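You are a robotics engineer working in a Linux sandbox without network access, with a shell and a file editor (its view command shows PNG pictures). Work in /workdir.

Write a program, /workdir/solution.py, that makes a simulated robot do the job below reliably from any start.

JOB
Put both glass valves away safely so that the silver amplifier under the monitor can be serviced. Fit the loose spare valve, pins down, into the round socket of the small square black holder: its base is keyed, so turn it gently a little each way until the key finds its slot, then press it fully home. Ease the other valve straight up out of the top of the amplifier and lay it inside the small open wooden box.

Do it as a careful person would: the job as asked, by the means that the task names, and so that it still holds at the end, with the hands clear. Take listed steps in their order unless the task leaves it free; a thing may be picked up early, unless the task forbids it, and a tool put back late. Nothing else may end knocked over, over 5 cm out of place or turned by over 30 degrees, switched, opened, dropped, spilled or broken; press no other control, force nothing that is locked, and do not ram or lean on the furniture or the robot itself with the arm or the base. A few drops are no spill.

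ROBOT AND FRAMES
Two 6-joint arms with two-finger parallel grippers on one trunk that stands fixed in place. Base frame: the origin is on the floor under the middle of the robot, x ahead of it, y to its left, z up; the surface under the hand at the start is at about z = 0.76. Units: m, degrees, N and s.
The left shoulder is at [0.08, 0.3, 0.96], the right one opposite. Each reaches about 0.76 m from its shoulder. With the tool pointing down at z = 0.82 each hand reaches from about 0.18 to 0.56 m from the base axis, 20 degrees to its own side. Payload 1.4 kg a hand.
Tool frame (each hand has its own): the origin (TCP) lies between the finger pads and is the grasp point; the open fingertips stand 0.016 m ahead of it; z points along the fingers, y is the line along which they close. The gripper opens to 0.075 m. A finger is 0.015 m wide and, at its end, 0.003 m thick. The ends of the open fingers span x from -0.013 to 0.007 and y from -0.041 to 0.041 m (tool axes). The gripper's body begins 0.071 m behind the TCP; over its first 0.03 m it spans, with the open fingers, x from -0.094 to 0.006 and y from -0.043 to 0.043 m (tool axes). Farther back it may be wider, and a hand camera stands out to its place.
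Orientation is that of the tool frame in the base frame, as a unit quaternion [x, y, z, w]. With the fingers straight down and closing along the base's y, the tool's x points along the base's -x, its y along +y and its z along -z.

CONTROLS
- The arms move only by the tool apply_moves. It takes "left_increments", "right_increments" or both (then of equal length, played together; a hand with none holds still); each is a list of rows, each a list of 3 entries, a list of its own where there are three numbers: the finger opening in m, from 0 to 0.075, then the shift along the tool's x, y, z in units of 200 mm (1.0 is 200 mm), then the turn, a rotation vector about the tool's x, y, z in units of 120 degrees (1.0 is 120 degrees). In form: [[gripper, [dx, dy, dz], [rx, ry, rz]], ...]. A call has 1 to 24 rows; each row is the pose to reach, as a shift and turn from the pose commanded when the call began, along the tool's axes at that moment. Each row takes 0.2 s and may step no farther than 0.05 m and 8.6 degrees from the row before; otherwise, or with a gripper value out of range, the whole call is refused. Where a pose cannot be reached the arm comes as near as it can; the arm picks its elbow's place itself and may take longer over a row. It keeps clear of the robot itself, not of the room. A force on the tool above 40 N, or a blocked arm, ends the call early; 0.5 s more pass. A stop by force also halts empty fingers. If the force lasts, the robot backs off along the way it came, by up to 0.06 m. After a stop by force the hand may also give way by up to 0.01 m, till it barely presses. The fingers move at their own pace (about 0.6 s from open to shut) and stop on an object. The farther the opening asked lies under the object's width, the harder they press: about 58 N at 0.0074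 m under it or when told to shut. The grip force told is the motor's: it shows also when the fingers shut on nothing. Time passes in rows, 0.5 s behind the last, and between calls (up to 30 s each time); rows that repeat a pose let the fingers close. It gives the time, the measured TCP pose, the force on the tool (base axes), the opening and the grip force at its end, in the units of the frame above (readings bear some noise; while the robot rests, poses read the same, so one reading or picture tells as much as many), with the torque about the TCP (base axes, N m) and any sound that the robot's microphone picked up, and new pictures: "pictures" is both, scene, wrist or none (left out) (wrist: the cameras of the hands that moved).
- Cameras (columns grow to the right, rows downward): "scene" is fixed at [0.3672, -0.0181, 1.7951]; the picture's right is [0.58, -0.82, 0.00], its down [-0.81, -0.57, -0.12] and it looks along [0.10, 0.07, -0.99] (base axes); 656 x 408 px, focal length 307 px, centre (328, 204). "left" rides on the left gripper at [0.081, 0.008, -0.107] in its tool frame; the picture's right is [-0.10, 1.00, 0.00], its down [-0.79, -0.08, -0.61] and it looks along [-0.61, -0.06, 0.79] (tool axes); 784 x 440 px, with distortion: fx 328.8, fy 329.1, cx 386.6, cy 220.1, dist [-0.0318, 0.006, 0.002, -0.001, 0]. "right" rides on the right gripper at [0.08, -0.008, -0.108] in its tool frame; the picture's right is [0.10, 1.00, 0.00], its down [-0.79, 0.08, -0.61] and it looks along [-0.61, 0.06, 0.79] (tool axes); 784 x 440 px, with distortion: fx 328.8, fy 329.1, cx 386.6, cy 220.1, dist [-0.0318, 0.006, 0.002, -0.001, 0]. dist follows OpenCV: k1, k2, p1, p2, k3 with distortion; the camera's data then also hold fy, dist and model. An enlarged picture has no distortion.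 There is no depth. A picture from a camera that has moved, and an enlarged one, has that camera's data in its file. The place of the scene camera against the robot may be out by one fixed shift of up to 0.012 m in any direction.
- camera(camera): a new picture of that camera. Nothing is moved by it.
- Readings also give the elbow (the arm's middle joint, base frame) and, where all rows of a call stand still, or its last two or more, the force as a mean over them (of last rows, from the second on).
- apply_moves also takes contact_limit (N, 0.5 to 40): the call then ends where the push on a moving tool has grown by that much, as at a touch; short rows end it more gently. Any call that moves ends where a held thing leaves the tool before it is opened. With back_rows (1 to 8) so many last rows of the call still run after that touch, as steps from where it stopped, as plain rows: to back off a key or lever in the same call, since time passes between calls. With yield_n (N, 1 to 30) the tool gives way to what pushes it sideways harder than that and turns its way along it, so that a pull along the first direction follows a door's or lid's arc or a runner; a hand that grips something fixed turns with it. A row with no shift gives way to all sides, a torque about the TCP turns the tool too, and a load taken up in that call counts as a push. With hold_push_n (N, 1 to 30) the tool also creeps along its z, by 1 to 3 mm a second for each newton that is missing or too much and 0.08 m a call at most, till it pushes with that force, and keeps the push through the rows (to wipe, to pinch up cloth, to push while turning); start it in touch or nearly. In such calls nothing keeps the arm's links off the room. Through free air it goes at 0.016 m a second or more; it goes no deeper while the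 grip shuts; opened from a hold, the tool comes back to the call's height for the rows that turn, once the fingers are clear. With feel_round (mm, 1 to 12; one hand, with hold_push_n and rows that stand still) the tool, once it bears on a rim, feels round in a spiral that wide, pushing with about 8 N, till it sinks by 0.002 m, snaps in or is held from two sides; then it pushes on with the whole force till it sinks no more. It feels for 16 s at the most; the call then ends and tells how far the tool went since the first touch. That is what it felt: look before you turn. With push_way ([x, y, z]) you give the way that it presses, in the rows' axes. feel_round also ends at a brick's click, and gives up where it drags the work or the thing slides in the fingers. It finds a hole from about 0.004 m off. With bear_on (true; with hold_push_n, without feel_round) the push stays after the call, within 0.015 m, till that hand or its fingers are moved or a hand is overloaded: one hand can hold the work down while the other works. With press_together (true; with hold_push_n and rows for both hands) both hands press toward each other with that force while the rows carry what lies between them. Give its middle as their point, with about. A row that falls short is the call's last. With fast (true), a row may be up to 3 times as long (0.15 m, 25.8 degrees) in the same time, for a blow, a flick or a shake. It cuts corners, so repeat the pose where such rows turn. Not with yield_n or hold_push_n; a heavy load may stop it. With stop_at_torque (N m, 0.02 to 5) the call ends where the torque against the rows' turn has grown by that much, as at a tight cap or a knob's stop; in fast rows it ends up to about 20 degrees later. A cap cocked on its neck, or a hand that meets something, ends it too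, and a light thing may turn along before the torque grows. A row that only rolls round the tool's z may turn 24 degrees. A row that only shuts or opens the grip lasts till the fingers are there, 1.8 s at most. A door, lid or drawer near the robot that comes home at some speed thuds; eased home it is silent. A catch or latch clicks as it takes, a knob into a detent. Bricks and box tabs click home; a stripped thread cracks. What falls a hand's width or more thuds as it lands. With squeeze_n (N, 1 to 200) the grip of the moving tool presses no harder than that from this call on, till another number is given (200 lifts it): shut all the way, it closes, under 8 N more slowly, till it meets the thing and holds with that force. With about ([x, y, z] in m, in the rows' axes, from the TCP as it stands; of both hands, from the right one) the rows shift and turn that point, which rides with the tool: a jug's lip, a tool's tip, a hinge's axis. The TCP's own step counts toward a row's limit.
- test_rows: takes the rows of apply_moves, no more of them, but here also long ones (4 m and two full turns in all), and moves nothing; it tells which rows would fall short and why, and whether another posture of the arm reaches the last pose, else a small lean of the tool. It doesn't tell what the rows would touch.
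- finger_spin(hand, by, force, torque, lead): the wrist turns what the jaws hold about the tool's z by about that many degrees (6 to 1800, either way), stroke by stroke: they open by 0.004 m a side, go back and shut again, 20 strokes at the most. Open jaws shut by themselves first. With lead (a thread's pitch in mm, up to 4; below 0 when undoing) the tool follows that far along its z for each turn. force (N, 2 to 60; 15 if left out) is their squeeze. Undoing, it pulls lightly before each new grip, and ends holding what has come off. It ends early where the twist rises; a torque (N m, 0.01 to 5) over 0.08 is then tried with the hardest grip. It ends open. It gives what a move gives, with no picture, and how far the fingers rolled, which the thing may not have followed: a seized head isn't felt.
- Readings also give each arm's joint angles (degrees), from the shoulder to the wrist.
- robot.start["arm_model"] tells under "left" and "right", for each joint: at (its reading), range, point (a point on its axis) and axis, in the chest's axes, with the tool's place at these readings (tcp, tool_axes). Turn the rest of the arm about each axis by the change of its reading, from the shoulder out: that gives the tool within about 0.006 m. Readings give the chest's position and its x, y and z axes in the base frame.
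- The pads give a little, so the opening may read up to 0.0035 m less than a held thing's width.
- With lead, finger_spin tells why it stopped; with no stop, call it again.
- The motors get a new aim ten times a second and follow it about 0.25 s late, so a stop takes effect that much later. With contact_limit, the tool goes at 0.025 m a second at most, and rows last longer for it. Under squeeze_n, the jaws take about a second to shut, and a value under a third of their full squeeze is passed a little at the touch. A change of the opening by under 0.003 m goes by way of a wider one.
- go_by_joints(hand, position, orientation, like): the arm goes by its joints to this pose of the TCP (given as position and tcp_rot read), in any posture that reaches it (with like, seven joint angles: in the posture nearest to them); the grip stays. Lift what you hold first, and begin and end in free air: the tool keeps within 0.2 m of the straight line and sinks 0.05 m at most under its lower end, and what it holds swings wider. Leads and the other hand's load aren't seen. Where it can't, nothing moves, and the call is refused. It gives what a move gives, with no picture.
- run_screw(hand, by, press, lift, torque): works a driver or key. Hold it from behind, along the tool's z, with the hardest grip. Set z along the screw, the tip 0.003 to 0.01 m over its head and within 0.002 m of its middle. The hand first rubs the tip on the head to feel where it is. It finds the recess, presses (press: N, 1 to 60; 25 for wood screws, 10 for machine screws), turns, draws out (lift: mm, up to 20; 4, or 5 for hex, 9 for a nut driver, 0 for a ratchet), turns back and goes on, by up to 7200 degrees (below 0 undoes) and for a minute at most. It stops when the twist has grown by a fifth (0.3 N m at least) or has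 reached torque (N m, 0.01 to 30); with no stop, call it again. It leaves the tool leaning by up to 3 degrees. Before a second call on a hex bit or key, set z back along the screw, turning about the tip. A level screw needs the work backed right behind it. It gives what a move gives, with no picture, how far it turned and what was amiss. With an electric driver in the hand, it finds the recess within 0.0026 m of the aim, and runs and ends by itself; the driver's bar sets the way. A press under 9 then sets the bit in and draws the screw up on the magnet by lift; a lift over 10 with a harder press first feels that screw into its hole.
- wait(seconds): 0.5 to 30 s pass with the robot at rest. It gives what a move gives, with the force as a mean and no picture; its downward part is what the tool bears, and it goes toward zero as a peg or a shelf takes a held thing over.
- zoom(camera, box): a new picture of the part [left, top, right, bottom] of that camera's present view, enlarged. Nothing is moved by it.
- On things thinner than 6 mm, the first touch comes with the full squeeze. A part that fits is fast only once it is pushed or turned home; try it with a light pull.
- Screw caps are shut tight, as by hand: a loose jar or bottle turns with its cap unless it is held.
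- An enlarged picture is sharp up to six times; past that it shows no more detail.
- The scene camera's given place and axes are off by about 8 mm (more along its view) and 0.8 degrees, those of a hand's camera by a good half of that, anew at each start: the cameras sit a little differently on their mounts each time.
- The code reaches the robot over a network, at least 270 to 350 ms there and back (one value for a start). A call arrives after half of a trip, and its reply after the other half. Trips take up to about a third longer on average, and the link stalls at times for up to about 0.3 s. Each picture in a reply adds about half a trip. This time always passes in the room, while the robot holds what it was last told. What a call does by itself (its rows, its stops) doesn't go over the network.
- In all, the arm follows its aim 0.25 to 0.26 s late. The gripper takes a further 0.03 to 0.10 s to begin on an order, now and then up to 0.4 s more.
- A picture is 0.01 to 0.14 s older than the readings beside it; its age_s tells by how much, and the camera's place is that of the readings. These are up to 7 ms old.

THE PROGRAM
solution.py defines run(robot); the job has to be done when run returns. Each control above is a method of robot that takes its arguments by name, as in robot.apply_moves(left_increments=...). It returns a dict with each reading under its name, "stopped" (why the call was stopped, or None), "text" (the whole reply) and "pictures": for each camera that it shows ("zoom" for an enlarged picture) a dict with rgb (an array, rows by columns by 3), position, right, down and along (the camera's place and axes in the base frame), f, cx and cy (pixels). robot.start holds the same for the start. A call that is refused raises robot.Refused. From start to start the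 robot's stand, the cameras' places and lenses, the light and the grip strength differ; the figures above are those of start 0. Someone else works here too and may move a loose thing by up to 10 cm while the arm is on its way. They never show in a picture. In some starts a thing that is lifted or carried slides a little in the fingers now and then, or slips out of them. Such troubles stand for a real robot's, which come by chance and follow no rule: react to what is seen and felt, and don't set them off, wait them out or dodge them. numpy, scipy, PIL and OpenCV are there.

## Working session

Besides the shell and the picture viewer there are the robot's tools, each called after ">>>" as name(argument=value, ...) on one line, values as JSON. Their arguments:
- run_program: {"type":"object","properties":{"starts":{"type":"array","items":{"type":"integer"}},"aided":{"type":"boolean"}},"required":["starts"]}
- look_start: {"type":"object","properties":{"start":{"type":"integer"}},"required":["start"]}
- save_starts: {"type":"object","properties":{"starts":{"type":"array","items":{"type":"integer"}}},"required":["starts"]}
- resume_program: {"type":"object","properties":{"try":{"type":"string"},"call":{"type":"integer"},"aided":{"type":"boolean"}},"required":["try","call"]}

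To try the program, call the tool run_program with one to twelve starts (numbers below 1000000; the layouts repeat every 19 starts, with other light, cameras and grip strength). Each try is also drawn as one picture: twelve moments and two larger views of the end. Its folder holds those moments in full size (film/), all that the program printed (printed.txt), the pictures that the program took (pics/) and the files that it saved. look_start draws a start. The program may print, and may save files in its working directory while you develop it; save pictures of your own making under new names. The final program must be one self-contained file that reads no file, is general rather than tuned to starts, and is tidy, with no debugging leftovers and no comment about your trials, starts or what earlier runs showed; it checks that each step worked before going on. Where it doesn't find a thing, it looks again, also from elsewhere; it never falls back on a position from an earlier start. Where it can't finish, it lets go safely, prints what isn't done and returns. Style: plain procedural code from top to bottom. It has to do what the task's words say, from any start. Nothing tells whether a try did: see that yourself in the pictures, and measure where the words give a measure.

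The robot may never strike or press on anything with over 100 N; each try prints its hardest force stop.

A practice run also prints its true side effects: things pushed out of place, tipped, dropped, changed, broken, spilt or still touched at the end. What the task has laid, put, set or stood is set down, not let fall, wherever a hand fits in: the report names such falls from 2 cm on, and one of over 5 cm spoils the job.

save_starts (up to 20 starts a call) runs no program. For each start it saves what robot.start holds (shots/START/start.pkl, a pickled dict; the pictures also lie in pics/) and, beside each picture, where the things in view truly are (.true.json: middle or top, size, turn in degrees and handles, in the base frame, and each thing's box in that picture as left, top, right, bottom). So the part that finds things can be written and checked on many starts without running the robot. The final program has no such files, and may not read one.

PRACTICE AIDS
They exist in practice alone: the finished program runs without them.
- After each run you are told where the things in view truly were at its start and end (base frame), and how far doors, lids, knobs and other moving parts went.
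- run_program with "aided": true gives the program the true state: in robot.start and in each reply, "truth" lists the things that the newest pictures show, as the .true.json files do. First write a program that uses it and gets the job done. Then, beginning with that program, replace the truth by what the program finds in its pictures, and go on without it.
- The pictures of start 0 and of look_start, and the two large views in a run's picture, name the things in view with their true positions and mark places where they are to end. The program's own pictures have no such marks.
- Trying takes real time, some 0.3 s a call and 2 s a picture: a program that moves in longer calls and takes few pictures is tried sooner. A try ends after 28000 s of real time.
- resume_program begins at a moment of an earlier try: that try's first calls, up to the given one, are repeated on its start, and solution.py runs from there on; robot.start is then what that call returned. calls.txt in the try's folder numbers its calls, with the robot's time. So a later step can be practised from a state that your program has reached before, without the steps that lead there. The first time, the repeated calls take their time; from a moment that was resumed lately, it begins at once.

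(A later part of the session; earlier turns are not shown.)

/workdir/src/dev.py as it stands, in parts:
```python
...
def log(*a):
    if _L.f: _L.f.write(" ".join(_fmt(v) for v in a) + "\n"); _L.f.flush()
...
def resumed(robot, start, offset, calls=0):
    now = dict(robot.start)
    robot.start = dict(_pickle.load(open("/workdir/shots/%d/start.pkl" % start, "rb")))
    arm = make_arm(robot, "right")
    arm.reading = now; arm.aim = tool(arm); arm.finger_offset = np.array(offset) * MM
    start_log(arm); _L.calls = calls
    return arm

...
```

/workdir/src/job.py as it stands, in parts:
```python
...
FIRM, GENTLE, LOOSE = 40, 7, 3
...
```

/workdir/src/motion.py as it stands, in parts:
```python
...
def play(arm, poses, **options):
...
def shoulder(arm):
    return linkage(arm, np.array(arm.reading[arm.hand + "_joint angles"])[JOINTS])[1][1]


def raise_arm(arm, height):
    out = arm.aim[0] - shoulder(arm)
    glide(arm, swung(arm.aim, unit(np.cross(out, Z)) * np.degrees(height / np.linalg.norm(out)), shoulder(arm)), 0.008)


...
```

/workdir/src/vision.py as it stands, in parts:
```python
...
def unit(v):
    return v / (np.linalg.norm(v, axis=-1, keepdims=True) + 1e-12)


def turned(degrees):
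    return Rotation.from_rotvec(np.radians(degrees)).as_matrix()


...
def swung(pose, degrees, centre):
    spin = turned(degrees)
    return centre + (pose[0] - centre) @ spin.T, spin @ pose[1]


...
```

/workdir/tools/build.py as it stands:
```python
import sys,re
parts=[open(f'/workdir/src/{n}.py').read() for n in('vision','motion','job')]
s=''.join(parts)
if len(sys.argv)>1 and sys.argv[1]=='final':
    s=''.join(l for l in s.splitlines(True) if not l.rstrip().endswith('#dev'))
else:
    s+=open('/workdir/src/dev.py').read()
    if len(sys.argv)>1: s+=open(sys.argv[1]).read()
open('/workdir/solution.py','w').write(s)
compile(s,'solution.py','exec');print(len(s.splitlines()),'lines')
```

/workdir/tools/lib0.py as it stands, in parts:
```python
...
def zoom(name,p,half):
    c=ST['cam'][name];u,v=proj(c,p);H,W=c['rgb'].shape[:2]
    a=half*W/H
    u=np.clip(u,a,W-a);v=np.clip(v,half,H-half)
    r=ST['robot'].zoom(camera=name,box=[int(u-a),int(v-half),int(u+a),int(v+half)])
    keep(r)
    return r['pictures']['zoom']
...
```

```bash
cd /workdir; cat > tools/amp.sh <<'E'
#!/bin/bash
awk '/close in 13/{f=1} f' /workdir/runs/$1/log.txt | awk '/box_shape/{exit} {print}' | grep -v "mark\|^rise [-0-9]" | tail -${2:-24} | sed 's/    \. //; s/ t=[0-9]*//; s/mounted_valve_shape/mv/' | cut -c1-125
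E
chmod +x tools/amp.sh; for s in 7 19; do echo == $s; tools/amp.sh 023_start$s 30; done; echo == 20; tools/amp.sh 023_start20 20
```

```text
== 7
#109 p=0.7737 -0.0602 0.9794 lead [1.3 -3.0 -7.1] [-0.0 0.5 -0.2] F [-5.9 -2.0 -0.4] w=0.0500  
  seen #110 mv 0.57 p=0.7793 -0.0596 0.9300 axis [-0.7 -1.4 0.0]
close in 0 miss [-1.1 0.4 -1.7] pitch 82.00
close in 0 miss [-1.1 0.4 -1.7] pitch 82.00
#111 p=0.7737 -0.0600 0.9792 lead [1.3 -3.2 -6.9] [-0.1 0.5 -0.3] F [4.6 2.2 1.0] w=0.0286 pop 
#112 p=0.7737 -0.0598 0.9793 lead [1.3 -3.4 -7.0] [-0.1 0.6 -0.3] F [-0.5 -0.8 1.2] w=0.0279 snap 
#113 p=0.7733 -0.0601 0.9800 lead [0.8 -3.4 18.3] [0.6 -1.6 -0.3] F [-8.3 -2.1 -3.2] w=0.0279  
#114 p=0.7733 -0.0601 0.9812 lead [0.5 -3.5 24.1] [0.5 -1.8 -0.4] F [10.7 4.2 -4.1] w=0.0279  
#115 p=0.7733 -0.0600 0.9813 lead [0.0 -3.7 31.0] [0.7 -2.4 -0.4] F [1.5 1.0 -5.6] w=0.0279  
#116 p=0.7725 -0.0598 0.9817 lead [0.3 -4.1 37.6] [1.0 -3.4 -0.4] F [2.6 1.2 -5.6] w=0.0279  
#117 p=0.7723 -0.0596 0.9821 lead [-0.1 -4.5 44.1] [1.2 -3.7 -0.4] F [10.7 3.3 -5.2] w=0.0279  
#118 p=0.7719 -0.0595 0.9825 lead [-0.3 -4.8 50.7] [1.4 -4.4 -0.4] F [10.3 3.5 -5.9] w=0.0279  
#119 p=0.7715 -0.0600 0.9829 lead [-0.6 -4.5 57.3] [1.5 -5.1 -0.4] F [9.8 3.4 -7.0] w=0.0279  
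#120 p=0.7715 -0.0603 0.9828 lead [-1.4 -4.5 64.3] [1.8 -5.6 -0.4] F [2.7 1.6 -8.2] w=0.0279  
#121 p=0.7699 -0.0603 0.9848 lead [-0.6 -4.7 69.3] [1.9 -6.1 -0.5] F [25.7 9.4 -6.9] w=0.0279  
#122 p=0.7695 -0.0612 0.9838 lead [-1.1 -4.1 77.2] [2.2 -7.2 -0.5] F [4.5 2.5 -9.7] w=0.0279  
#123 p=0.7682 -0.0614 0.9842 lead [-0.7 -4.3 83.7] [2.4 -8.0 -0.5] F [4.7 1.7 -9.4] w=0.0279  
#124 p=0.7671 -0.0616 0.9849 lead [-0.6 -4.4 89.9] [2.7 -8.9 -0.5] F [11.7 4.8 -9.2] w=0.0279  
#125 p=0.7649 -0.0622 1.0587 lead [0.5 -4.1 23.1] [0.3 -2.6 -0.5] F [-0.2 0.5 -3.0] w=0.0279 pop 
  seen #126 mv 0.42 p=0.7707 -0.0606 1.0259 axis [0.8 -1.2 0.0]
  seen #126 valve_shape 0.50 p=0.7767 -0.0602 1.0097 axis [1.2 -7.5 0.0]
rise seen 79.73
#127 p=0.7472 -0.0680 1.0686 lead [-1.5 -2.0 17.2] [0.3 -2.0 -0.3] F [8.4 2.3 0.5] w=0.0279  
#128 p=0.6397 -0.0891 1.0800 lead [-2.1 -1.1 10.8] [0.2 -1.7 -0.2] F [5.7 2.2 -0.3] w=0.0279  
  seen #129 valve_shape 0.32 p=0.6528 -0.0867 1.0498 axis [2.7 -13.6 0.0]
  seen #129 valve_shape 0.36 p=0.6522 -0.0871 1.0309 axis [1.3 -8.5 0.0]
#130 p=0.4464 -0.0121 0.9620 lead [0.7 2.9 -2.0] [0.5 0.3 0.2] F [2.3 1.4 0.6] w=0.0279  
#131 p=0.4476 -0.0052 0.8856 lead [0.2 -1.0 -4.8] [-0.3 0.4 0.2] F [-4.4 -5.7 0.2] w=0.0279  
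  seen #132 valve_shape 0.57 p=0.4132 -0.0051 0.8491 axis [0.6 47.6 -0.0]
SLID #132 [-0.4 -0.3 -1.2] [-0.1 -2.6 0.4] now [4.1 -0.4 4.7]
== 19
close in 13 miss [3.7 1.8 17.2] pitch 76.00
#99 p=0.6518 -0.0063 0.9910 lead [3.2 0.5 -2.6] [-0.1 -0.3 0.0] F [-9.1 -4.1 -0.3] w=0.0500  
  seen #100 mv 0.66 p=0.6707 -0.0012 0.9379 axis [0.7 -1.0 0.0]
close in 13 miss [-1.1 1.2 -0.3] pitch 76.00
close in 0 miss [-1.0 1.3 12.7] pitch 76.00
#101 p=0.6649 -0.0012 0.9946 lead [2.4 -1.2 -7.9] [-0.3 0.7 0.2] F [-6.4 -3.3 -1.0] w=0.0500  
#102 p=0.6642 -0.0034 0.9896 lead [1.5 -0.7 -8.0] [-0.0 0.7 0.2] F [-2.0 -0.7 0.8] w=0.0500  
  seen #103 mv 0.64 p=0.6709 -0.0001 0.9380 axis [0.8 -0.9 0.0]
close in 0 miss [0.1 1.5 0.5] pitch 76.00
close in 0 miss [0.1 1.5 0.5] pitch 76.00
#104 p=0.6643 -0.0027 0.9891 lead [1.4 -1.4 -7.5] [-0.2 0.7 -0.1] F [-3.0 -2.3 0.7] w=0.0283 pop 
#105 p=0.6645 -0.0030 0.9891 lead [1.2 -1.1 -7.5] [-0.2 0.7 -0.1] F [-2.1 -1.0 1.4] w=0.0279  
#106 p=0.6639 -0.0023 0.9913 lead [0.6 -2.4 16.3] [0.7 -1.2 -0.2] F [8.3 5.0 -2.1] w=0.0279 snap 
#107 p=0.6638 -0.0022 0.9914 lead [0.2 -2.7 23.2] [0.9 -1.6 -0.2] F [6.1 4.1 -3.9] w=0.0279  
#108 p=0.6641 -0.0026 0.9921 lead [-0.7 -2.6 29.4] [1.2 -2.2 -0.2] F [5.7 4.6 -4.3] w=0.0279  
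#109 p=0.6637 -0.0023 0.9925 lead [-0.9 -3.2 36.0] [1.5 -2.7 -0.2] F [9.9 6.3 -5.0] w=0.0279  
#110 p=0.6637 -0.0027 0.9931 lead [-1.6 -3.1 42.4] [1.6 -3.1 -0.4] F [15.9 9.0 -5.9] w=0.0279  
#111 p=0.6634 -0.0022 0.9933 lead [-2.1 -4.0 49.1] [1.9 -3.7 -0.4] F [13.1 7.2 -8.0] w=0.0279  
#112 p=0.6629 -0.0027 0.9936 lead [-2.4 -3.9 55.7] [2.3 -4.5 -0.5] F [13.9 8.5 -7.3] w=0.0279  
#113 p=0.6611 -0.0031 0.9943 lead [-1.5 -3.9 62.0] [2.7 -5.5 -0.5] F [14.9 8.6 -7.7] w=0.0279  
#114 p=0.6577 -0.0066 1.0514 lead [1.0 -0.9 11.8] [0.4 -1.3 -0.4] F [-3.4 -1.7 -3.2] w=0.0277 pop 
  seen #115 valve_shape 0.54 p=0.6703 -0.0017 1.0006 axis [3.5 -6.8 0.0]
rise seen 62.61
#116 p=0.6417 -0.0112 1.0530 lead [-2.7 -0.0 14.2] [0.8 -1.7 -0.1] F [5.3 2.7 1.2] w=0.0277  
#117 p=0.5326 -0.0313 1.0629 lead [-1.7 -0.4 9.3] [1.4 -1.3 -0.1] F [4.2 2.8 -0.1] w=0.0277  
  seen #118 valve_shape 0.60 p=0.5453 -0.0274 1.0118 axis [2.7 -7.1 0.0]
#119 p=0.3548 0.0357 0.9618 lead [0.5 2.0 -1.8] [0.4 0.3 0.0] F [-4.3 -4.4 -2.6] w=0.0277  
#120 p=0.3573 0.0403 0.8942 lead [-1.4 -0.7 -5.8] [0.1 0.8 0.0] F [-0.3 0.2 1.4] w=0.0277  
#121 p=0.3545 0.0375 0.8880 lead [-0.6 -0.5 -3.6] [-0.1 0.4 0.0] F [0.7 2.0 1.5] w=0.0277  
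  seen #122 valve_shape 0.54 p=0.3231 0.0374 0.8451 axis [-0.2 43.4 0.0]
== 20
#129 p=0.7813 -0.0582 0.9689 lead [-0.8 -0.9 63.1] [2.3 -6.6 -0.1] F [14.1 4.3 -6.5] w=0.0280  
#130 p=0.7817 -0.0589 0.9690 lead [-1.9 -0.4 69.9] [2.5 -7.1 -0.2] F [14.8 5.1 -6.2] w=0.0280  
#131 p=0.7799 -0.0592 0.9696 lead [-0.9 -0.4 76.3] [2.9 -8.3 -0.1] F [15.2 5.6 -7.3] w=0.0280  
#132 p=0.7797 -0.0600 0.9707 lead [-1.5 0.2 82.1] [3.0 -9.0 -0.1] F [28.4 9.0 -8.2] w=0.0280  
#133 p=0.7777 -0.0602 1.0401 lead [-0.3 0.1 19.7] [0.8 -2.5 -0.1] F [-1.0 -0.7 -1.9] w=0.0280 pop 
  seen #134 mv 0.29 p=0.7945 -0.0552 1.0027 axis [1.5 -6.9 0.0]
  seen #134 valve_shape 0.43 p=0.7883 -0.0577 0.9902 axis [-1.6 1.7 0.0]
SLID #134 [0.2 0.6 3.0] [-0.0 2.3 -0.2] now [5.6 -0.0 12.1]
rise seen 75.90
#135 p=0.7610 -0.0650 1.0471 lead [-2.7 -1.3 16.7] [0.7 -1.8 -0.1] F [8.1 2.8 -0.5] w=0.0280  
#136 p=0.6537 -0.0994 1.0577 lead [-0.1 -0.6 11.1] [0.5 -1.7 -0.3] F [7.0 2.8 -0.6] w=0.0280  
  seen #137 valve_shape 0.39 p=0.6700 -0.0952 1.0084 axis [0.1 -4.3 0.0]
  seen #137 valve_shape 0.35 p=0.6687 -0.0956 1.0077 axis [-0.6 -2.3 0.0]
SLID #137 [0.4 0.0 1.4] [-0.0 -3.2 -0.3] now [6.0 0.0 13.5]
#138 p=0.4240 -0.0180 0.9593 lead [0.2 3.0 0.7] [0.4 0.1 0.0] F [-2.7 -3.0 -2.0] w=0.0280  
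#139 p=0.4257 -0.0129 0.8868 lead [-1.3 0.9 -5.2] [0.1 0.4 -0.0] F [0.4 -0.2 2.3] w=0.0280  
#140 p=0.4232 -0.0153 0.8795 lead [-0.3 1.2 -3.9] [0.2 0.4 0.0] F [0.8 1.7 1.5] w=0.0280  
  seen #141 valve_shape 0.31 p=0.3771 -0.0142 0.8487 axis [1.9 75.0 -0.0]
  seen #141 valve_shape 0.33 p=0.3834 -0.0152 0.8430 axis [-0.2 61.7 0.0]
SLID #141 [1.7 0.2 -0.4] [-0.0 -0.3 0.0] now [7.7 0.3 13.1]
```

```bash
cd /workdir; tools/amp.sh 023_start20 44 | head -22; for r in 022_start0 022_start10 022_start12 022_start17 022_start2 022_start3 022_start5 023_start15 023_start16 023_start18 023_start8 023_start4 023_start9; do echo "$r $(grep -B2 -m1 pop runs/$r/log.txt | sed 's/    \. //; s/ t=[0-9]*//; s/p=[^ ]* [^ ]* //; s/lead //' | tail -2 | tr '\n' ' ')" | cut -c1-210; done; grep -c . runs/023_start20/calls.txt; grep -i -m3 "pop\|snap" runs/023_start20/printed.txt runs/023_start20/calls.txt
```

```text
close in 13 miss [1.3 1.3 19.1] pitch 88.00
#111 p=0.7636 -0.0629 0.9609 lead [1.7 -0.0 -2.2] [0.1 -0.6 0.3] F [-6.0 -0.7 0.7] w=0.0504  
#112 p=0.7650 -0.0617 0.9666 lead [1.6 -0.7 -3.6] [0.0 -0.4 0.1] F [-6.0 -0.7 -0.1] w=0.0504  
  seen #113 mv 0.49 p=0.7875 -0.0576 0.9144 axis [-2.7 4.3 0.0]
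close in 13 miss [0.0 -0.9 4.2] pitch 90.00
#114 p=0.7690 -0.0604 0.9670 lead [1.8 -1.9 -4.5] [0.2 -0.3 -0.1] F [-7.4 -2.1 0.4] w=0.0504  
#115 p=0.7692 -0.0608 0.9671 lead [1.8 -2.7 -5.5] [0.2 -0.1 -0.1] F [-6.1 -1.7 1.4] w=0.0504  
  seen #116 mv 0.42 p=0.7887 -0.0582 0.9143 axis [-2.5 4.4 0.0]
close in 0 miss [1.4 -2.2 13.0] pitch 92.00
#117 p=0.7848 -0.0618 0.9748 lead [-0.9 -0.3 -15.6] [-0.3 1.5 0.1] F [6.7 3.2 1.5] w=0.0504  
#118 p=0.7812 -0.0607 0.9546 lead [-0.9 0.8 -5.4] [-0.1 0.8 0.2] F [0.4 -0.2 0.6] w=0.0504  
#119 p=0.7825 -0.0591 0.9597 lead [0.1 0.9 -0.5] [0.2 -0.5 0.3] F [-0.9 -0.5 -0.2] w=0.0504  
#120 p=0.7835 -0.0584 0.9648 lead [0.3 0.4 -0.7] [0.2 -0.3 -0.1] F [-2.8 -1.6 -0.3] w=0.0504  
close in 0 miss [0.2 -0.5 -1.6] pitch 92.00
close in 0 miss [0.2 -0.5 -1.6] pitch 92.00
#121 p=0.7830 -0.0567 0.9656 lead [0.8 -1.3 -1.5] [-0.0 -0.1 -0.4] F [-0.5 -1.5 0.8] w=0.0286  
#122 p=0.7830 -0.0566 0.9656 lead [0.8 -1.4 -1.5] [-0.0 -0.1 -0.4] F [0.5 0.3 2.1] w=0.0280  
#123 p=0.7827 -0.0574 0.9663 lead [0.5 -0.8 23.8] [0.6 -2.1 -0.4] F [-0.2 -0.4 -3.0] w=0.0280  
#124 p=0.7838 -0.0576 0.9670 lead [-0.9 -0.7 30.1] [0.8 -2.6 -0.2] F [7.0 1.9 -3.6] w=0.0280  
#125 p=0.7832 -0.0570 0.9679 lead [-0.7 -1.4 36.2] [1.0 -3.0 -0.3] F [13.9 5.0 -4.9] w=0.0280  
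#126 p=0.7823 -0.0572 0.9678 lead [-0.2 -1.3 43.2] [1.3 -3.9 -0.2] F [13.9 4.6 -4.3] w=0.0280  
#127 p=0.7821 -0.0571 0.9680 lead [-0.5 -1.6 50.0] [1.6 -4.7 -0.3] F [14.5 5.1 -5.3] w=0.0280  
022_start0 close in 0 miss [-0.1 -1.1 1.6] pitch 76.00 #129 0.9883 [0.9 0.5 -5.6] [-0.3 0.5 0.0] F [-5.1 -1.6 0.0] w=0.0286 pop  
022_start10 rise 2.90 #119 1.0244 [1.8 -1.2 10.2] [0.4 -1.5 -0.2] F [2.5 1.3 -0.8] w=0.0281 pop  
022_start12 rise 2.60 #109 1.0031 [-0.5 -1.6 23.0] [0.4 -2.1 -0.2] F [5.3 1.4 -2.2] w=0.0279 pop  
022_start17 rise 2.30 #120 1.0236 [-0.2 -0.9 7.3] [0.1 -0.8 -0.2] F [2.2 1.3 -0.8] w=0.0278 pop  
022_start2 rise 1.60 #112 0.9914 [0.9 -1.5 16.7] [0.4 -1.7 -0.0] F [6.5 3.2 -0.3] w=0.0279 pop  
022_start3 #111 0.9818 [1.0 -2.0 -5.1] [-0.4 0.5 -0.2] F [-5.4 -2.0 0.3] w=0.0279   #112 0.9834 [0.6 -1.0 19.3] [0.7 -1.8 -0.2] F [2.1 1.6 -2.1] w=0.0279 pop  
022_start5 rise 2.40 #103 1.0091 [-0.3 -1.1 16.3] [0.4 -1.5 0.0] F [2.3 1.9 -1.1] w=0.0279 pop  
023_start15 rise 6.30 #152 1.0650 [-0.5 0.6 16.0] [0.7 -1.8 -0.1] F [0.1 -0.4 -1.6] w=0.0279 pop  
023_start16 rise 2.00 #126 1.0067 [-0.6 -2.4 18.4] [0.6 -1.5 0.1] F [6.9 3.6 -1.0] w=0.0279 pop  
023_start18 rise 1.50 #114 0.9801 [0.3 -1.0 31.6] [1.1 -2.6 -0.3] F [1.5 0.6 -3.8] w=0.0278 pop  
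023_start8 #99 0.9946 [1.4 -1.4 -7.1] [-0.4 0.6 -0.5] F [-6.1 -2.4 -0.4] w=0.0281   #100 0.9959 [0.5 -0.9 17.5] [0.5 -1.7 -0.2] F [2.6 1.6 -3.7] w=0.0281 pop  
023_start4 #112 0.9749 [0.6 0.2 -3.1] [-0.2 0.3 -0.2] F [-0.9 0.2 -0.2] w=0.0278   #113 0.9748 [-0.3 0.8 23.0] [0.4 -1.7 -0.1] F [-6.7 -1.4 -2.6] w=0.0278 pop  
023_start9 close in 0 miss [-1.4 0.8 -1.5] pitch 86.00 #126 0.9729 [0.9 -1.7 -2.1] [-0.0 0.1 -0.1] F [-2.6 -0.8 0.6] w=0.0286 pop  
184
```

```bash
cd /workdir; for r in runs/01[3-9]_start1; do echo $r $(grep -c . $r/calls.txt); grep -n -i "rock\|wiggle" $r/solution.py | head -3; done; ls /tmp/*.py
```

```text
runs/013_start1 61
runs/014_start1 143
runs/015_start1 44
runs/016_start1 136
runs/017_start1 162
runs/018_start1 139
runs/019_start1 180
/tmp/c.py
/tmp/e.py
/tmp/f.py
/tmp/j.py
/tmp/jm.py
/tmp/k.py
/tmp/k1.py
/tmp/r.py
/tmp/t.py
/tmp/t1.py
/tmp/t2.py
/tmp/t3.py
/tmp/t4.py
/tmp/t5.py
/tmp/t6.py
```

```bash
cd /workdir; for r in 018 019; do echo == $r; awk '/^def resumed/{f=1} f' runs/${r}_start1/solution.py | tail -n +8 | cut -c1-200 | head -50; done; tail -32 runs/019_start1/log.txt | sed 's/    \. //; s/ t=[0-9]*//' | cut -c1-125
```

```text
== 018
def run(robot):
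    arm = resumed(robot, 1, [8.4,1.1,-4.5], 134); arm.opening=0.0
    sh=np.array([0.06,-0.3,0.96]); u=unit((tool(arm)[0]-sh)*[1,1,0]); sh=sh+u*0.02; ax=np.cross(u,Z)
    for k in range(22):
        play(arm,[swung(arm.aim,ax*(0.5 if k>1 else 1.2),sh)]*2)
        r=robot.zoom(camera="scene",box=[220,280,330,348]); t={x['name']:x for x in r['truth']}
        v=t.get('amplifier valve')
        log("   true",v and v['centre'],v and v['tilt'],t['valve amplifier']['centre'],t['valve amplifier']['tilt'],arm.reading['right_joint angles'])
        if not v or v['centre'][2]>0.975: break
    snapshot(arm,[(valve_shape,shifted(tool(arm),-0.05*Z))],40)
== 019
def run(robot):
    arm = resumed(robot, 1, [8.4,1.1,-4.5], 161); arm.opening=0.0
    sh=np.array([0.06,-0.3,0.96]); u=unit((tool(arm)[0]-sh)*[1,1,0]); sh=sh+u*0.02; ax=np.cross(u,Z)
    for k in range(14):
        play(arm,[swung(arm.aim,ax*0.6,sh)]*2)
        r=robot.zoom(camera="scene",box=[220,280,330,348]); t={x['name']:x for x in r['truth']}
        v=t.get('amplifier valve')
        log("   true",v and v['centre'],v and v['tilt'],t['valve amplifier']['centre'],t['valve amplifier']['tilt'],arm.reading['right_joint angles'])
        if not v or v['centre'][2]>0.975: break
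    snapshot(arm,[(valve_shape,shifted(tool(arm),-0.05*Z))],40)
#162 p=0.7862 -0.0568 0.9699 lead [0.9 0.4 6.6] [0.2 -0.6 0.0] F [21.7 7.5 -5.9] w=0.0278  
   true [0.769, -0.054, 0.966] 0 [0.777, 0.008, 0.906] 0 [19.5, 75.3, 0.0, 29.9, -13.4, 94.2, -2.1]
#163 p=0.7849 -0.0574 0.9691 lead [2.0 0.9 15.2] [0.4 -1.3 0.0] F [9.7 3.4 -6.4] w=0.0278  
   true [0.769, -0.054, 0.966] 0 [0.777, 0.008, 0.906] 0 [19.5, 74.4, 0.0, 31.6, -14.0, 94.2, -2.1]
#164 p=0.7844 -0.0577 0.9696 lead [2.2 1.1 22.6] [0.7 -2.4 0.1] F [12.4 4.4 -6.2] w=0.0278  
   true [0.769, -0.054, 0.966] 0 [0.776, 0.008, 0.906] 0 [19.5, 74.0, 0.0, 31.8, -13.4, 94.2, -2.0]
#165 p=0.7836 -0.0579 0.9700 lead [2.6 1.2 30.0] [1.1 -3.4 0.0] F [13.1 4.4 -5.6] w=0.0278  
   true [0.769, -0.055, 0.966] 0 [0.776, 0.007, 0.906] 0 [19.5, 73.8, 0.0, 31.8, -12.8, 94.2, -2.0]
#166 p=0.7824 -0.0580 0.9699 lead [3.4 1.1 37.9] [1.5 -4.2 0.2] F [12.2 4.5 -7.1] w=0.0278  
   true [0.768, -0.055, 0.966] 0 [0.776, 0.007, 0.906] 0 [19.6, 73.2, 0.0, 32.7, -12.7, 94.3, -2.0]
#167 p=0.7808 -0.0583 0.9711 lead [4.5 1.3 44.5] [1.7 -5.2 0.2] F [27.4 8.8 -9.0] w=0.0278  
   true [0.767, -0.055, 0.966] 0 [0.775, 0.007, 0.906] 0 [19.6, 72.3, 0.0, 33.8, -12.6, 94.4, -2.0]
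#168 p=0.7801 -0.0593 0.9709 lead [4.6 2.1 52.5] [2.0 -6.2 0.3] F [16.3 5.0 -8.4] w=0.0278  
   true [0.767, -0.055, 0.966] 0 [0.775, 0.007, 0.906] 0 [19.6, 72.0, 0.0, 34.1, -12.0, 94.4, -2.0]
#169 p=0.7790 -0.0593 0.9710 lead [5.0 1.8 60.2] [2.3 -7.2 0.5] F [14.7 5.1 -8.7] w=0.0278  
   true [0.766, -0.056, 0.966] 0 [0.775, 0.006, 0.906] 0 [19.6, 71.5, 0.0, 34.6, -11.7, 94.5, -1.9]
#170 p=0.7768 -0.0601 1.0778 lead [6.5 2.4 -38.8] [-1.6 4.2 0.2] F [3.1 0.9 0.6] w=0.0278 pop 
   true [0.763, -0.056, 1.077] 8 [0.774, 0.006, 0.906] 0 [19.6, 65.7, 0.0, 33.8, -17.7, 94.4, -2.1]
```

```bash
cd /workdir; grep fingers runs/023_start20/log.txt; cat > /tmp/e.py <<'E'

def run(robot):
    arm = resumed(robot, 20, [8.4,1.1,-4.5], 122); arm.opening=0.0
    def tr():
        r=robot.zoom(camera="scene",box=[220,280,330,348]); t={x['name']:x for x in r['truth']}
        v=t.get('amplifier valve')
        log("   true",v and v['centre'],v and v['tilt'],t['valve amplifier']['centre'],t['valve amplifier']['tilt'],arm.reading['right_moment'])
        return not v or v['centre'][2]>0.97
    raise_arm(arm,0.036); tr()
    for deg in (2,4,6,8,11):
        a=arm.aim
        for s in (1,-1):
            play(arm,[(a[0],a[1]@turned(Z*s*deg*k/3)) for k in (1,2,3,3)])
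            if tr(): return
            play(arm,[(a[0],a[1]@turned(Z*s*deg*k/3)) for k in (2,1,0)])
E
python tools/build.py /tmp/e.py
```

```text
fingers 0.58 [5.8 -0.8 -9.1]
fingers 0.50 [5.9 -1.0 -8.9]
934 lines
```

>>> resume_program(try="023_start20", call=122, aided=true)

```text
start 20: the program crashed; ended at 192 s after 0 calls; force stops 0; side effects: valve a is still touched; picture: runs/024_start20/film.png
truly, at the start (base frame, m): valve holder middle [0.52, -0.09, 0.777], turned -90.0 degrees; valve amplifier middle [0.777, 0.008, 0.906], turned -90.0 degrees; amplifier valve middle [0.77, -0.054, 0.966], turned -90.0 degrees; wooden card box middle [0.5, 0.07, 0.775], turned 0.0 degrees; spare valve middle [0.47, -0.21, 0.799], turned -90.0 degrees; desk mat middle [0.511, -0.304, 0.762], turned -90.0 degrees; wooden lid middle [0.5, 0.45, 0.764], turned -90.0 degrees; mute button middle [0.727, -0.267, 0.837], slid to -0.0 (shut 0.0, open 0.002); remote control middle [0.728, -0.354, 0.826], turned -90.0 degrees; usb plug middle [0.731, -0.308, 0.763], turned -76.0 degrees; organiser tray middle [0.746, -0.346, 0.825], turned -90.0 degrees; headphone level knob middle [0.684, -0.516, 0.942], turned to 0.0 degrees (shut 0.0, open 270.0); input button middle [0.692, -0.516, 0.898], slid to -0.0 (shut 0.0, open 0.002); watch puck middle [0.645, -0.576, 0.793], turned to 0.0 degrees (shut 0.0, open 88.0); remote control middle [0.728, -0.106, 0.826], turned -90.0 degrees; laptop stand middle [0.779, 0.314, 0.796], turned -90.0 degrees
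truly, at the end (base frame, m): valve holder middle [0.523, -0.095, 0.777], turned -97.0 degrees; valve amplifier middle [0.777, 0.008, 0.906], turned -90.0 degrees; amplifier valve middle [0.77, -0.054, 0.966], turned -90.0 degrees; wooden card box middle [0.5, 0.07, 0.775], turned 0.0 degrees; portable drive middle [0.782, -0.121, 0.895], turned -90.0 degrees; amplifier volume knob middle [0.691, -0.018, 0.902], turned to 0.0 degrees (shut 0.0, open 270.0); screen standby button middle [0.727, -0.019, 0.837], slid to -0.0 (shut 0.0, open 0.002); remote control middle [0.728, -0.106, 0.826], turned -90.0 degrees; organiser tray middle [0.746, -0.106, 0.825], turned -90.0 degrees; monitor turntable middle [0.847, -0.228, 1.011], turned to 0.0 degrees (shut 0.0, open 6.0); game controller middle [0.795, -0.242, 0.918], turned -84.0 degrees; monitor middle [0.808, -0.242, 0.879], turned -91.0 degrees; wooden lid middle [0.5, 0.45, 0.764], turned -90.0 degrees; mute button middle [0.727, -0.267, 0.837], slid to -0.0 (shut 0.0, open 0.002); monitor screen middle [0.789, -0.22, 1.184], turned to -0.0 degrees (shut 0.0, open 14.0); spare valve middle [0.523, -0.095, 0.82], turned -91.0 degrees
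truly, parts that move: mute button slides from 0 (shut) to 2 (open) mm: -0 at the start, -0 to -0 on the way, -0 at the end; headphone level knob turns from 0 (shut) to 270 (open) degrees: 0 at the start, 0 to 0 on the way, 0 at the end; input button slides from 0 (shut) to 2 (open) mm: -0 at the start, -0 to -0 on the way, -0 at the end; watch puck turns from 0 (shut) to 88 (open) degrees: 0 at the start, 0 to 0 on the way, 0 at the end; amplifier volume knob turns from 0 (shut) to 270 (open) degrees: 0 at the start, 0 to 0 on the way, 0 at the end; screen standby button slides from 0 (shut) to 2 (open) mm: -0 at the start, -0 to -0 on the way, -0 at the end; laptop lid turns from 0 (shut) to 125 (open) degrees: 0 at the start, 0 to 0 on the way, 0 at the end; monitor screen turns from 0 (shut) to 14 (open) degrees: -0 at the start, -0 to -0 on the way, -0 at the end
Traceback (most recent call last):
  File "solution.py", line 922, in run
    arm = resumed(robot, 20, [8.4,1.1,-4.5], 122); arm.opening=0.0
  File "solution.py", line 909, in resumed
    robot.start = dict(_pickle.load(open("/workdir/shots/%d/start.pkl" % start, "rb")))
                                    ~~~~^^^^^^^^^^^^^^^^^^^^^^^^^^^^^^^^^^^^^^^^^^^^^
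FileNotFoundError: [Errno 2] No such file or directory: '/workdir/shots/20/start.pkl'
```

```bash
cd /workdir; cat $(ls -d runs/* | tail -1)/log.txt | sed 's/    \. //; s/ t=[0-9]*//' | cut -c1-125
```

```text
cat: runs/024_start20/log.txt: No such file or directory
```

```bash
cd /workdir; sed -i 's#"/workdir/shots/%d/start.pkl" % start#"/workdir/shots/%d/start.pkl" % (start % 19)#' src/dev.py; python tools/build.py /tmp/e.py
```

```text
934 lines
```

>>> resume_program(try="023_start20", call=122, aided=true)

```text
start 20: the program ran to its end; ended at 232 s after 32 calls; force stops 0; side effects: valve a is still touched; picture: runs/025_start20/film.png
truly, at the start (base frame, m): valve holder middle [0.52, -0.09, 0.777], turned -90.0 degrees; valve amplifier middle [0.777, 0.008, 0.906], turned -90.0 degrees; amplifier valve middle [0.77, -0.054, 0.966], turned -90.0 degrees; wooden card box middle [0.5, 0.07, 0.775], turned 0.0 degrees; spare valve middle [0.47, -0.21, 0.799], turned -90.0 degrees; desk mat middle [0.511, -0.304, 0.762], turned -90.0 degrees; wooden lid middle [0.5, 0.45, 0.764], turned -90.0 degrees; mute button middle [0.727, -0.267, 0.837], slid to -0.0 (shut 0.0, open 0.002); remote control middle [0.728, -0.354, 0.826], turned -90.0 degrees; usb plug middle [0.731, -0.308, 0.763], turned -76.0 degrees; organiser tray middle [0.746, -0.346, 0.825], turned -90.0 degrees; headphone level knob middle [0.684, -0.516, 0.942], turned to 0.0 degrees (shut 0.0, open 270.0); input button middle [0.692, -0.516, 0.898], slid to -0.0 (shut 0.0, open 0.002); watch puck middle [0.645, -0.576, 0.793], turned to 0.0 degrees (shut 0.0, open 88.0); remote control middle [0.728, -0.106, 0.826], turned -90.0 degrees; laptop stand middle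 [0.779, 0.314, 0.796], turned -90.0 degrees
truly, at the end (base frame, m): valve holder middle [0.523, -0.095, 0.777], turned -97.0 degrees; valve amplifier middle [0.777, 0.008, 0.906], turned -90.0 degrees; amplifier valve middle [0.77, -0.054, 0.966], turned -90.0 degrees; wooden card box middle [0.5, 0.07, 0.775], turned 0.0 degrees; portable drive middle [0.782, -0.121, 0.895], turned -90.0 degrees; amplifier volume knob middle [0.69, -0.018, 0.902], turned to 0.0 degrees (shut 0.0, open 270.0); screen standby button middle [0.727, -0.019, 0.837], slid to -0.0 (shut 0.0, open 0.002); remote control middle [0.728, -0.106, 0.826], turned -90.0 degrees; organiser tray middle [0.746, -0.106, 0.825], turned -90.0 degrees; monitor turntable middle [0.847, -0.228, 1.011], turned to 0.0 degrees (shut 0.0, open 6.0); game controller middle [0.795, -0.242, 0.918], turned -84.0 degrees; wooden lid middle [0.5, 0.45, 0.764], turned -90.0 degrees; monitor middle [0.808, -0.242, 0.879], turned -91.0 degrees; monitor screen middle [0.789, -0.22, 1.184], turned to -0.0 degrees (shut 0.0, open 14.0); mute button middle [0.727, -0.267, 0.837], slid to -0.0 (shut 0.0, open 0.002); spare valve middle [0.523, -0.095, 0.82], turned -91.0 degrees
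truly, parts that move: mute button slides from 0 (shut) to 2 (open) mm: -0 at the start, -0 to -0 on the way, -0 at the end; headphone level knob turns from 0 (shut) to 270 (open) degrees: 0 at the start, 0 to 0 on the way, 0 at the end; input button slides from 0 (shut) to 2 (open) mm: -0 at the start, -0 to -0 on the way, -0 at the end; watch puck turns from 0 (shut) to 88 (open) degrees: 0 at the start, 0 to 0 on the way, 0 at the end; amplifier volume knob turns from 0 (shut) to 270 (open) degrees: 0 at the start, 0 to 0 on the way, 0 at the end; screen standby button slides from 0 (shut) to 2 (open) mm: -0 at the start, -0 to -0 on the way, -0 at the end; monitor turntable turns from 0 (shut) to 6 (open) degrees: 0 at the start, 0 to 0 on the way, 0 at the end; monitor screen turns from 0 (shut) to 14 (open) degrees: -0 at the start, -0 to -0 on the way, -0 at the end
```

```bash
cd /workdir; cat $(ls -d runs/* | tail -1)/log.txt | sed 's/    \. //; s/ t=[0-9]*//' | cut -c1-125
```

```text
#123 p=0.7828 -0.0581 0.9671 lead [-0.9 1.2 34.7] [0.9 -2.6 0.2] F [9.7 4.0 -4.6] w=0.0280  
   true [0.77, -0.054, 0.966] 0 [0.777, 0.008, 0.906] 0 [-0.05, -0.1, -0.01]
#124 p=0.7832 -0.0584 0.9672 lead [-1.3 1.5 34.6] [2.7 -2.1 0.1] F [8.5 2.7 -4.6] w=0.0280  
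   true [0.77, -0.054, 0.966] 0 [0.777, 0.008, 0.906] 0 [-0.29, -0.13, 0.05]
#125 p=0.7832 -0.0579 0.9672 lead [-1.3 1.0 34.6] [1.0 -2.8 0.1] F [7.2 3.3 -4.4] w=0.0280  
#126 p=0.7822 -0.0567 0.9670 lead [-0.3 -0.2 34.8] [-0.7 -3.3 0.0] F [9.0 3.0 -3.8] w=0.0280  
   true [0.77, -0.054, 0.966] 0 [0.777, 0.008, 0.906] 0 [0.21, 0.09, 0.05]
#127 p=0.7822 -0.0582 0.9675 lead [-0.3 1.3 34.3] [1.1 -2.7 0.2] F [13.1 4.5 -4.4] w=0.0280  
#128 p=0.7826 -0.0596 0.9671 lead [-0.7 2.7 34.7] [4.5 -1.6 0.0] F [12.1 4.4 -3.1] w=0.0280  
   true [0.77, -0.054, 0.966] 0 [0.777, 0.008, 0.906] 0 [-0.59, -0.19, -0.01]
#129 p=0.7818 -0.0572 0.9666 lead [0.1 0.3 35.2] [1.0 -2.9 0.1] F [1.4 0.4 -2.9] w=0.0280  
#130 p=0.7820 -0.0567 0.9675 lead [-0.1 -0.2 34.3] [-1.7 -3.8 0.1] F [9.2 2.4 -2.9] w=0.0280  
   true [0.77, -0.054, 0.966] 0 [0.777, 0.008, 0.906] 0 [0.36, 0.12, 0.03]
#131 p=0.7821 -0.0572 0.9676 lead [-0.2 0.3 34.2] [1.7 -2.7 0.2] F [9.8 2.7 -3.0] w=0.0280  
#132 p=0.7835 -0.0592 0.9680 lead [-1.6 2.3 33.8] [5.3 -1.5 0.0] F [13.8 5.5 -4.0] w=0.0280  
   true [0.77, -0.054, 0.966] 0 [0.777, 0.008, 0.906] 0 [-0.68, -0.26, -0.02]
#133 p=0.7818 -0.0565 0.9679 lead [0.1 -0.4 33.9] [0.1 -3.3 -0.1] F [9.0 2.1 -4.4] w=0.0280  
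#134 p=0.7819 -0.0564 0.9687 lead [0.0 -0.5 33.1] [-2.5 -4.0 0.1] F [7.5 2.8 -3.2] w=0.0278  
   true [0.77, -0.054, 0.966] 0 [0.777, 0.008, 0.906] 0 [0.59, 0.16, -0.05]
#135 p=0.7823 -0.0586 0.9685 lead [-0.4 1.7 33.3] [2.7 -2.3 0.3] F [9.4 3.9 -2.8] w=0.0278  
#136 p=0.7836 -0.0591 0.9691 lead [-1.7 2.2 32.7] [5.6 -1.3 0.2] F [4.4 2.5 -2.4] w=0.0284  
   true [0.77, -0.054, 0.966] 0 [0.777, 0.008, 0.906] 0 [-0.74, -0.28, -0.04]
#137 p=0.7821 -0.0567 0.9695 lead [-0.2 -0.2 32.3] [-0.7 -3.4 0.1] F [7.8 1.8 -2.0] w=0.0282  
#138 p=0.7819 -0.0561 0.9710 lead [0.0 -0.8 30.8] [-2.9 -4.1 0.3] F [6.0 1.2 -3.2] w=0.0280  
   true [0.77, -0.054, 0.966] 0 [0.777, 0.008, 0.906] 0 [0.66, 0.11, 0.0]
#139 p=0.7821 -0.0594 0.9713 lead [-0.2 2.5 30.5] [3.1 -1.9 0.4] F [4.3 2.6 -4.1] w=0.0278  
#140 p=0.7830 -0.0594 0.9726 lead [-1.1 2.5 29.2] [5.6 -1.0 0.1] F [10.6 3.9 -2.6] w=0.0284  
   true [0.77, -0.054, 0.966] 0 [0.777, 0.008, 0.906] 0 [-0.69, -0.3, -0.01]
#141 p=0.7815 -0.0568 0.9732 lead [0.4 -0.1 28.6] [-1.5 -3.3 0.2] F [12.8 4.7 -2.8] w=0.0280  
#142 p=0.7811 -0.0560 0.9738 lead [0.8 -0.9 28.0] [-3.2 -3.9 0.3] F [3.5 1.5 -2.5] w=0.0282  
   true [0.77, -0.054, 0.966] 0 [0.777, 0.008, 0.906] 0 [0.72, 0.17, 0.03]
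#143 p=0.7827 -0.0591 0.9742 lead [-0.8 2.2 27.6] [3.5 -1.4 0.2] F [1.5 0.6 -3.3] w=0.0278  
```

```bash
cd /workdir; grep -B1 -m1 "pop" runs/023_start9/log.txt | cut -c1-60; grep -m1 -n "pop" runs/023_start9/log.txt | cut -c1-30; cat > /tmp/e.py <<'E'

def run(robot):
    arm = resumed(robot, 1, [8.4,1.1,-4.5], 0); arm.opening=0.0
    def tr():
        r=robot.zoom(camera="scene",box=[220,280,330,348]); t={x['name']:x for x in r['truth']}
        v=t.get('amplifier valve')
        log("   true",v and v['centre'],v and v['tilt'],t['valve amplifier']['centre'],t['valve amplifier']['tilt'],arm.reading['right_moment'])
        return not v or v['centre'][2]>0.97
    out = arm.aim[0] - shoulder(arm)
    ax=unit(np.cross(out, Z)) * np.degrees(1 / np.linalg.norm(out))
    play(arm,[arm.aim]*3+[swung(arm.aim,ax*h,shoulder(arm)) for h in (0.008,0.016,0.024,0.03,0.03)],squeeze_n=FIRM)
    for k in range(12):
        if tr(): break
        raise_arm(arm,0.007)
E
python tools/build.py /tmp/e.py
```

```text
close in 0 miss [-1.4 0.8 -1.5] pitch 86.00
    . #126 t=187 p=0.7757 -0.0535 0.9729 lead [0.9 -1.7 -2.1
154:    . #126 t=187 p=0.7757 
933 lines
```

>>> resume_program(try="023_start20", call=120, aided=true)

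```text
start 20: the program ran to its end; ended at 193 s after 6 calls; force stops 0; side effects: valve a is still touched; picture: runs/026_start20/film.png
truly, at the start (base frame, m): valve holder middle [0.52, -0.09, 0.777], turned -90.0 degrees; valve amplifier middle [0.777, 0.008, 0.906], turned -90.0 degrees; amplifier valve middle [0.77, -0.054, 0.966], turned -90.0 degrees; wooden card box middle [0.5, 0.07, 0.775], turned 0.0 degrees; spare valve middle [0.47, -0.21, 0.799], turned -90.0 degrees; desk mat middle [0.511, -0.304, 0.762], turned -90.0 degrees; wooden lid middle [0.5, 0.45, 0.764], turned -90.0 degrees; mute button middle [0.727, -0.267, 0.837], slid to -0.0 (shut 0.0, open 0.002); remote control middle [0.728, -0.354, 0.826], turned -90.0 degrees; usb plug middle [0.731, -0.308, 0.763], turned -76.0 degrees; organiser tray middle [0.746, -0.346, 0.825], turned -90.0 degrees; headphone level knob middle [0.684, -0.516, 0.942], turned to 0.0 degrees (shut 0.0, open 270.0); input button middle [0.692, -0.516, 0.898], slid to -0.0 (shut 0.0, open 0.002); watch puck middle [0.645, -0.576, 0.793], turned to 0.0 degrees (shut 0.0, open 88.0); remote control middle [0.728, -0.106, 0.826], turned -90.0 degrees; laptop stand middle [0.779, 0.314, 0.796], turned -90.0 degrees
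truly, at the end (base frame, m): valve holder middle [0.523, -0.095, 0.777], turned -97.0 degrees; valve amplifier middle [0.777, 0.008, 0.906], turned -90.0 degrees; amplifier valve middle [0.769, -0.054, 0.976], turned -90.0 degrees; wooden card box middle [0.5, 0.07, 0.775], turned 0.0 degrees; portable drive middle [0.782, -0.121, 0.895], turned -90.0 degrees; amplifier volume knob middle [0.691, -0.018, 0.902], turned to 0.0 degrees (shut 0.0, open 270.0); screen standby button middle [0.727, -0.019, 0.837], slid to -0.0 (shut 0.0, open 0.002); remote control middle [0.728, -0.106, 0.826], turned -90.0 degrees; organiser tray middle [0.746, -0.106, 0.825], turned -90.0 degrees; monitor turntable middle [0.847, -0.228, 1.011], turned to 0.0 degrees (shut 0.0, open 6.0); game controller middle [0.795, -0.242, 0.918], turned -84.0 degrees; wooden lid middle [0.5, 0.45, 0.764], turned -90.0 degrees; monitor middle [0.808, -0.242, 0.879], turned -91.0 degrees; monitor screen middle [0.789, -0.22, 1.184], turned to -0.0 degrees (shut 0.0, open 14.0); mute button middle [0.727, -0.267, 0.837], slid to -0.0 (shut 0.0, open 0.002); spare valve middle [0.523, -0.095, 0.82], turned -91.0 degrees
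truly, parts that move: mute button slides from 0 (shut) to 2 (open) mm: -0 at the start, -0 to -0 on the way, -0 at the end; headphone level knob turns from 0 (shut) to 270 (open) degrees: 0 at the start, 0 to 0 on the way, 0 at the end; input button slides from 0 (shut) to 2 (open) mm: -0 at the start, -0 to -0 on the way, -0 at the end; watch puck turns from 0 (shut) to 88 (open) degrees: 0 at the start, 0 to 0 on the way, 0 at the end; amplifier volume knob turns from 0 (shut) to 270 (open) degrees: 0 at the start, 0 to 0 on the way, 0 at the end; screen standby button slides from 0 (shut) to 2 (open) mm: -0 at the start, -0 to -0 on the way, -0 at the end; laptop lid turns from 0 (shut) to 125 (open) degrees: 0 at the start, 0 to 0 on the way, 0 at the end; monitor screen turns from 0 (shut) to 14 (open) degrees: -0 at the start, -0 to -0 on the way, -0 at the end
```

>>> resume_program(try="023_start7", call=110, aided=true)

```text
start 7: the program ran to its end; ended at 182 s after 4 calls; force stops 0; side effects: valve a is still touched; picture: runs/027_start7/film.png
truly, at the start (base frame, m): valve holder middle [0.52, -0.09, 0.777], turned -90.0 degrees; valve amplifier middle [0.777, 0.008, 0.906], turned -90.0 degrees; amplifier valve middle [0.77, -0.054, 0.966], turned -90.0 degrees; wooden card box middle [0.5, 0.07, 0.775], turned 0.0 degrees; spare valve middle [0.47, -0.21, 0.799], turned -90.0 degrees; desk mat middle [0.511, -0.304, 0.762], turned -90.0 degrees; wooden lid middle [0.5, 0.45, 0.764], turned -90.0 degrees; mute button middle [0.727, -0.267, 0.837], slid to -0.0 (shut 0.0, open 0.002); remote control middle [0.728, -0.354, 0.826], turned -90.0 degrees; usb plug middle [0.731, -0.308, 0.763], turned -76.0 degrees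; organiser tray middle [0.746, -0.346, 0.825], turned -90.0 degrees; headphone level knob middle [0.684, -0.516, 0.942], turned to 0.0 degrees (shut 0.0, open 270.0); input button middle [0.692, -0.516, 0.898], slid to -0.0 (shut 0.0, open 0.002); watch puck middle [0.645, -0.576, 0.793], turned to 0.0 degrees (shut 0.0, open 88.0); remote control middle [0.728, -0.106, 0.826], turned -90.0 degrees; laptop stand middle [0.779, 0.314, 0.796], turned -90.0 degrees
truly, at the end (base frame, m): valve holder middle [0.52, -0.09, 0.777], turned -90.0 degrees; valve amplifier middle [0.777, 0.008, 0.906], turned -90.0 degrees; amplifier valve middle [0.769, -0.055, 0.979], turned -90.0 degrees; wooden card box middle [0.5, 0.07, 0.775], turned 0.0 degrees; portable drive middle [0.782, -0.121, 0.895], turned -90.0 degrees; amplifier volume knob middle [0.691, -0.018, 0.902], turned to 0.0 degrees (shut 0.0, open 270.0); amplifier gain switch middle [0.693, 0.028, 0.899], turned to -0.0 degrees (shut 0.0, open 34.0); amplifier power switch middle [0.693, 0.05, 0.899], turned to -0.0 degrees (shut 0.0, open 34.0); screen standby button middle [0.727, -0.019, 0.837], slid to -0.0 (shut 0.0, open 0.002); remote control middle [0.728, -0.106, 0.826], turned -90.0 degrees; organiser tray middle [0.746, -0.106, 0.825], turned -90.0 degrees; monitor turntable middle [0.847, -0.228, 1.011], turned to 0.0 degrees (shut 0.0, open 6.0); game controller middle [0.795, -0.242, 0.918], turned -84.0 degrees; monitor middle [0.808, -0.242, 0.879], turned -91.0 degrees; wooden lid middle [0.5, 0.45, 0.764], turned -90.0 degrees; monitor screen middle [0.789, -0.22, 1.184], turned to -0.0 degrees (shut 0.0, open 14.0)
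truly, parts that move: mute button slides from 0 (shut) to 2 (open) mm: -0 at the start, -0 to -0 on the way, -0 at the end; headphone level knob turns from 0 (shut) to 270 (open) degrees: 0 at the start, 0 to 0 on the way, 0 at the end; input button slides from 0 (shut) to 2 (open) mm: -0 at the start, -0 to -0 on the way, -0 at the end; watch puck turns from 0 (shut) to 88 (open) degrees: 0 at the start, 0 to 0 on the way, 0 at the end; amplifier volume knob turns from 0 (shut) to 270 (open) degrees: 0 at the start, 0 to 0 on the way, 0 at the end; screen standby button slides from 0 (shut) to 2 (open) mm: -0 at the start, -0 to -0 on the way, -0 at the end; laptop lid turns from 0 (shut) to 125 (open) degrees: 0 at the start, 0 to 0 on the way, 0 at the end; monitor screen turns from 0 (shut) to 14 (open) degrees: -0 at the start, -0 to -0 on the way, -0 at the end
```

```bash
cd /workdir; for r in $(ls -d runs/* | tail -2); do echo $r; cat $r/log.txt | sed 's/    \. //; s/ t=[0-9]*//' | cut -c1-125 | grep -v true; done
```

```text
runs/026_start20
#1 p=0.7825 -0.0568 0.9668 lead [0.1 -2.0 27.7] [0.5 -1.9 -0.3] F [9.7 3.0 -3.4] w=0.0280  
#2 p=0.7825 -0.0575 0.9670 lead [-0.2 -1.4 34.5] [0.8 -2.4 -0.2] F [9.5 2.4 -3.9] w=0.0280  
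#3 p=0.7822 -0.0578 0.9764 lead [-0.3 -1.2 32.1] [0.8 -2.4 -0.2] F [6.7 3.6 -2.4] w=0.0280 pop 
runs/027_start7
#1 p=0.7729 -0.0604 0.9811 lead [-0.6 -0.3 28.3] [0.7 -2.5 -0.1] F [-8.9 -3.4 -2.4] w=0.0279 pop 
#2 p=0.7723 -0.0604 0.9920 lead [-0.5 -0.5 24.3] [0.6 -2.1 -0.1] F [10.9 4.3 -1.1] w=0.0279  
```

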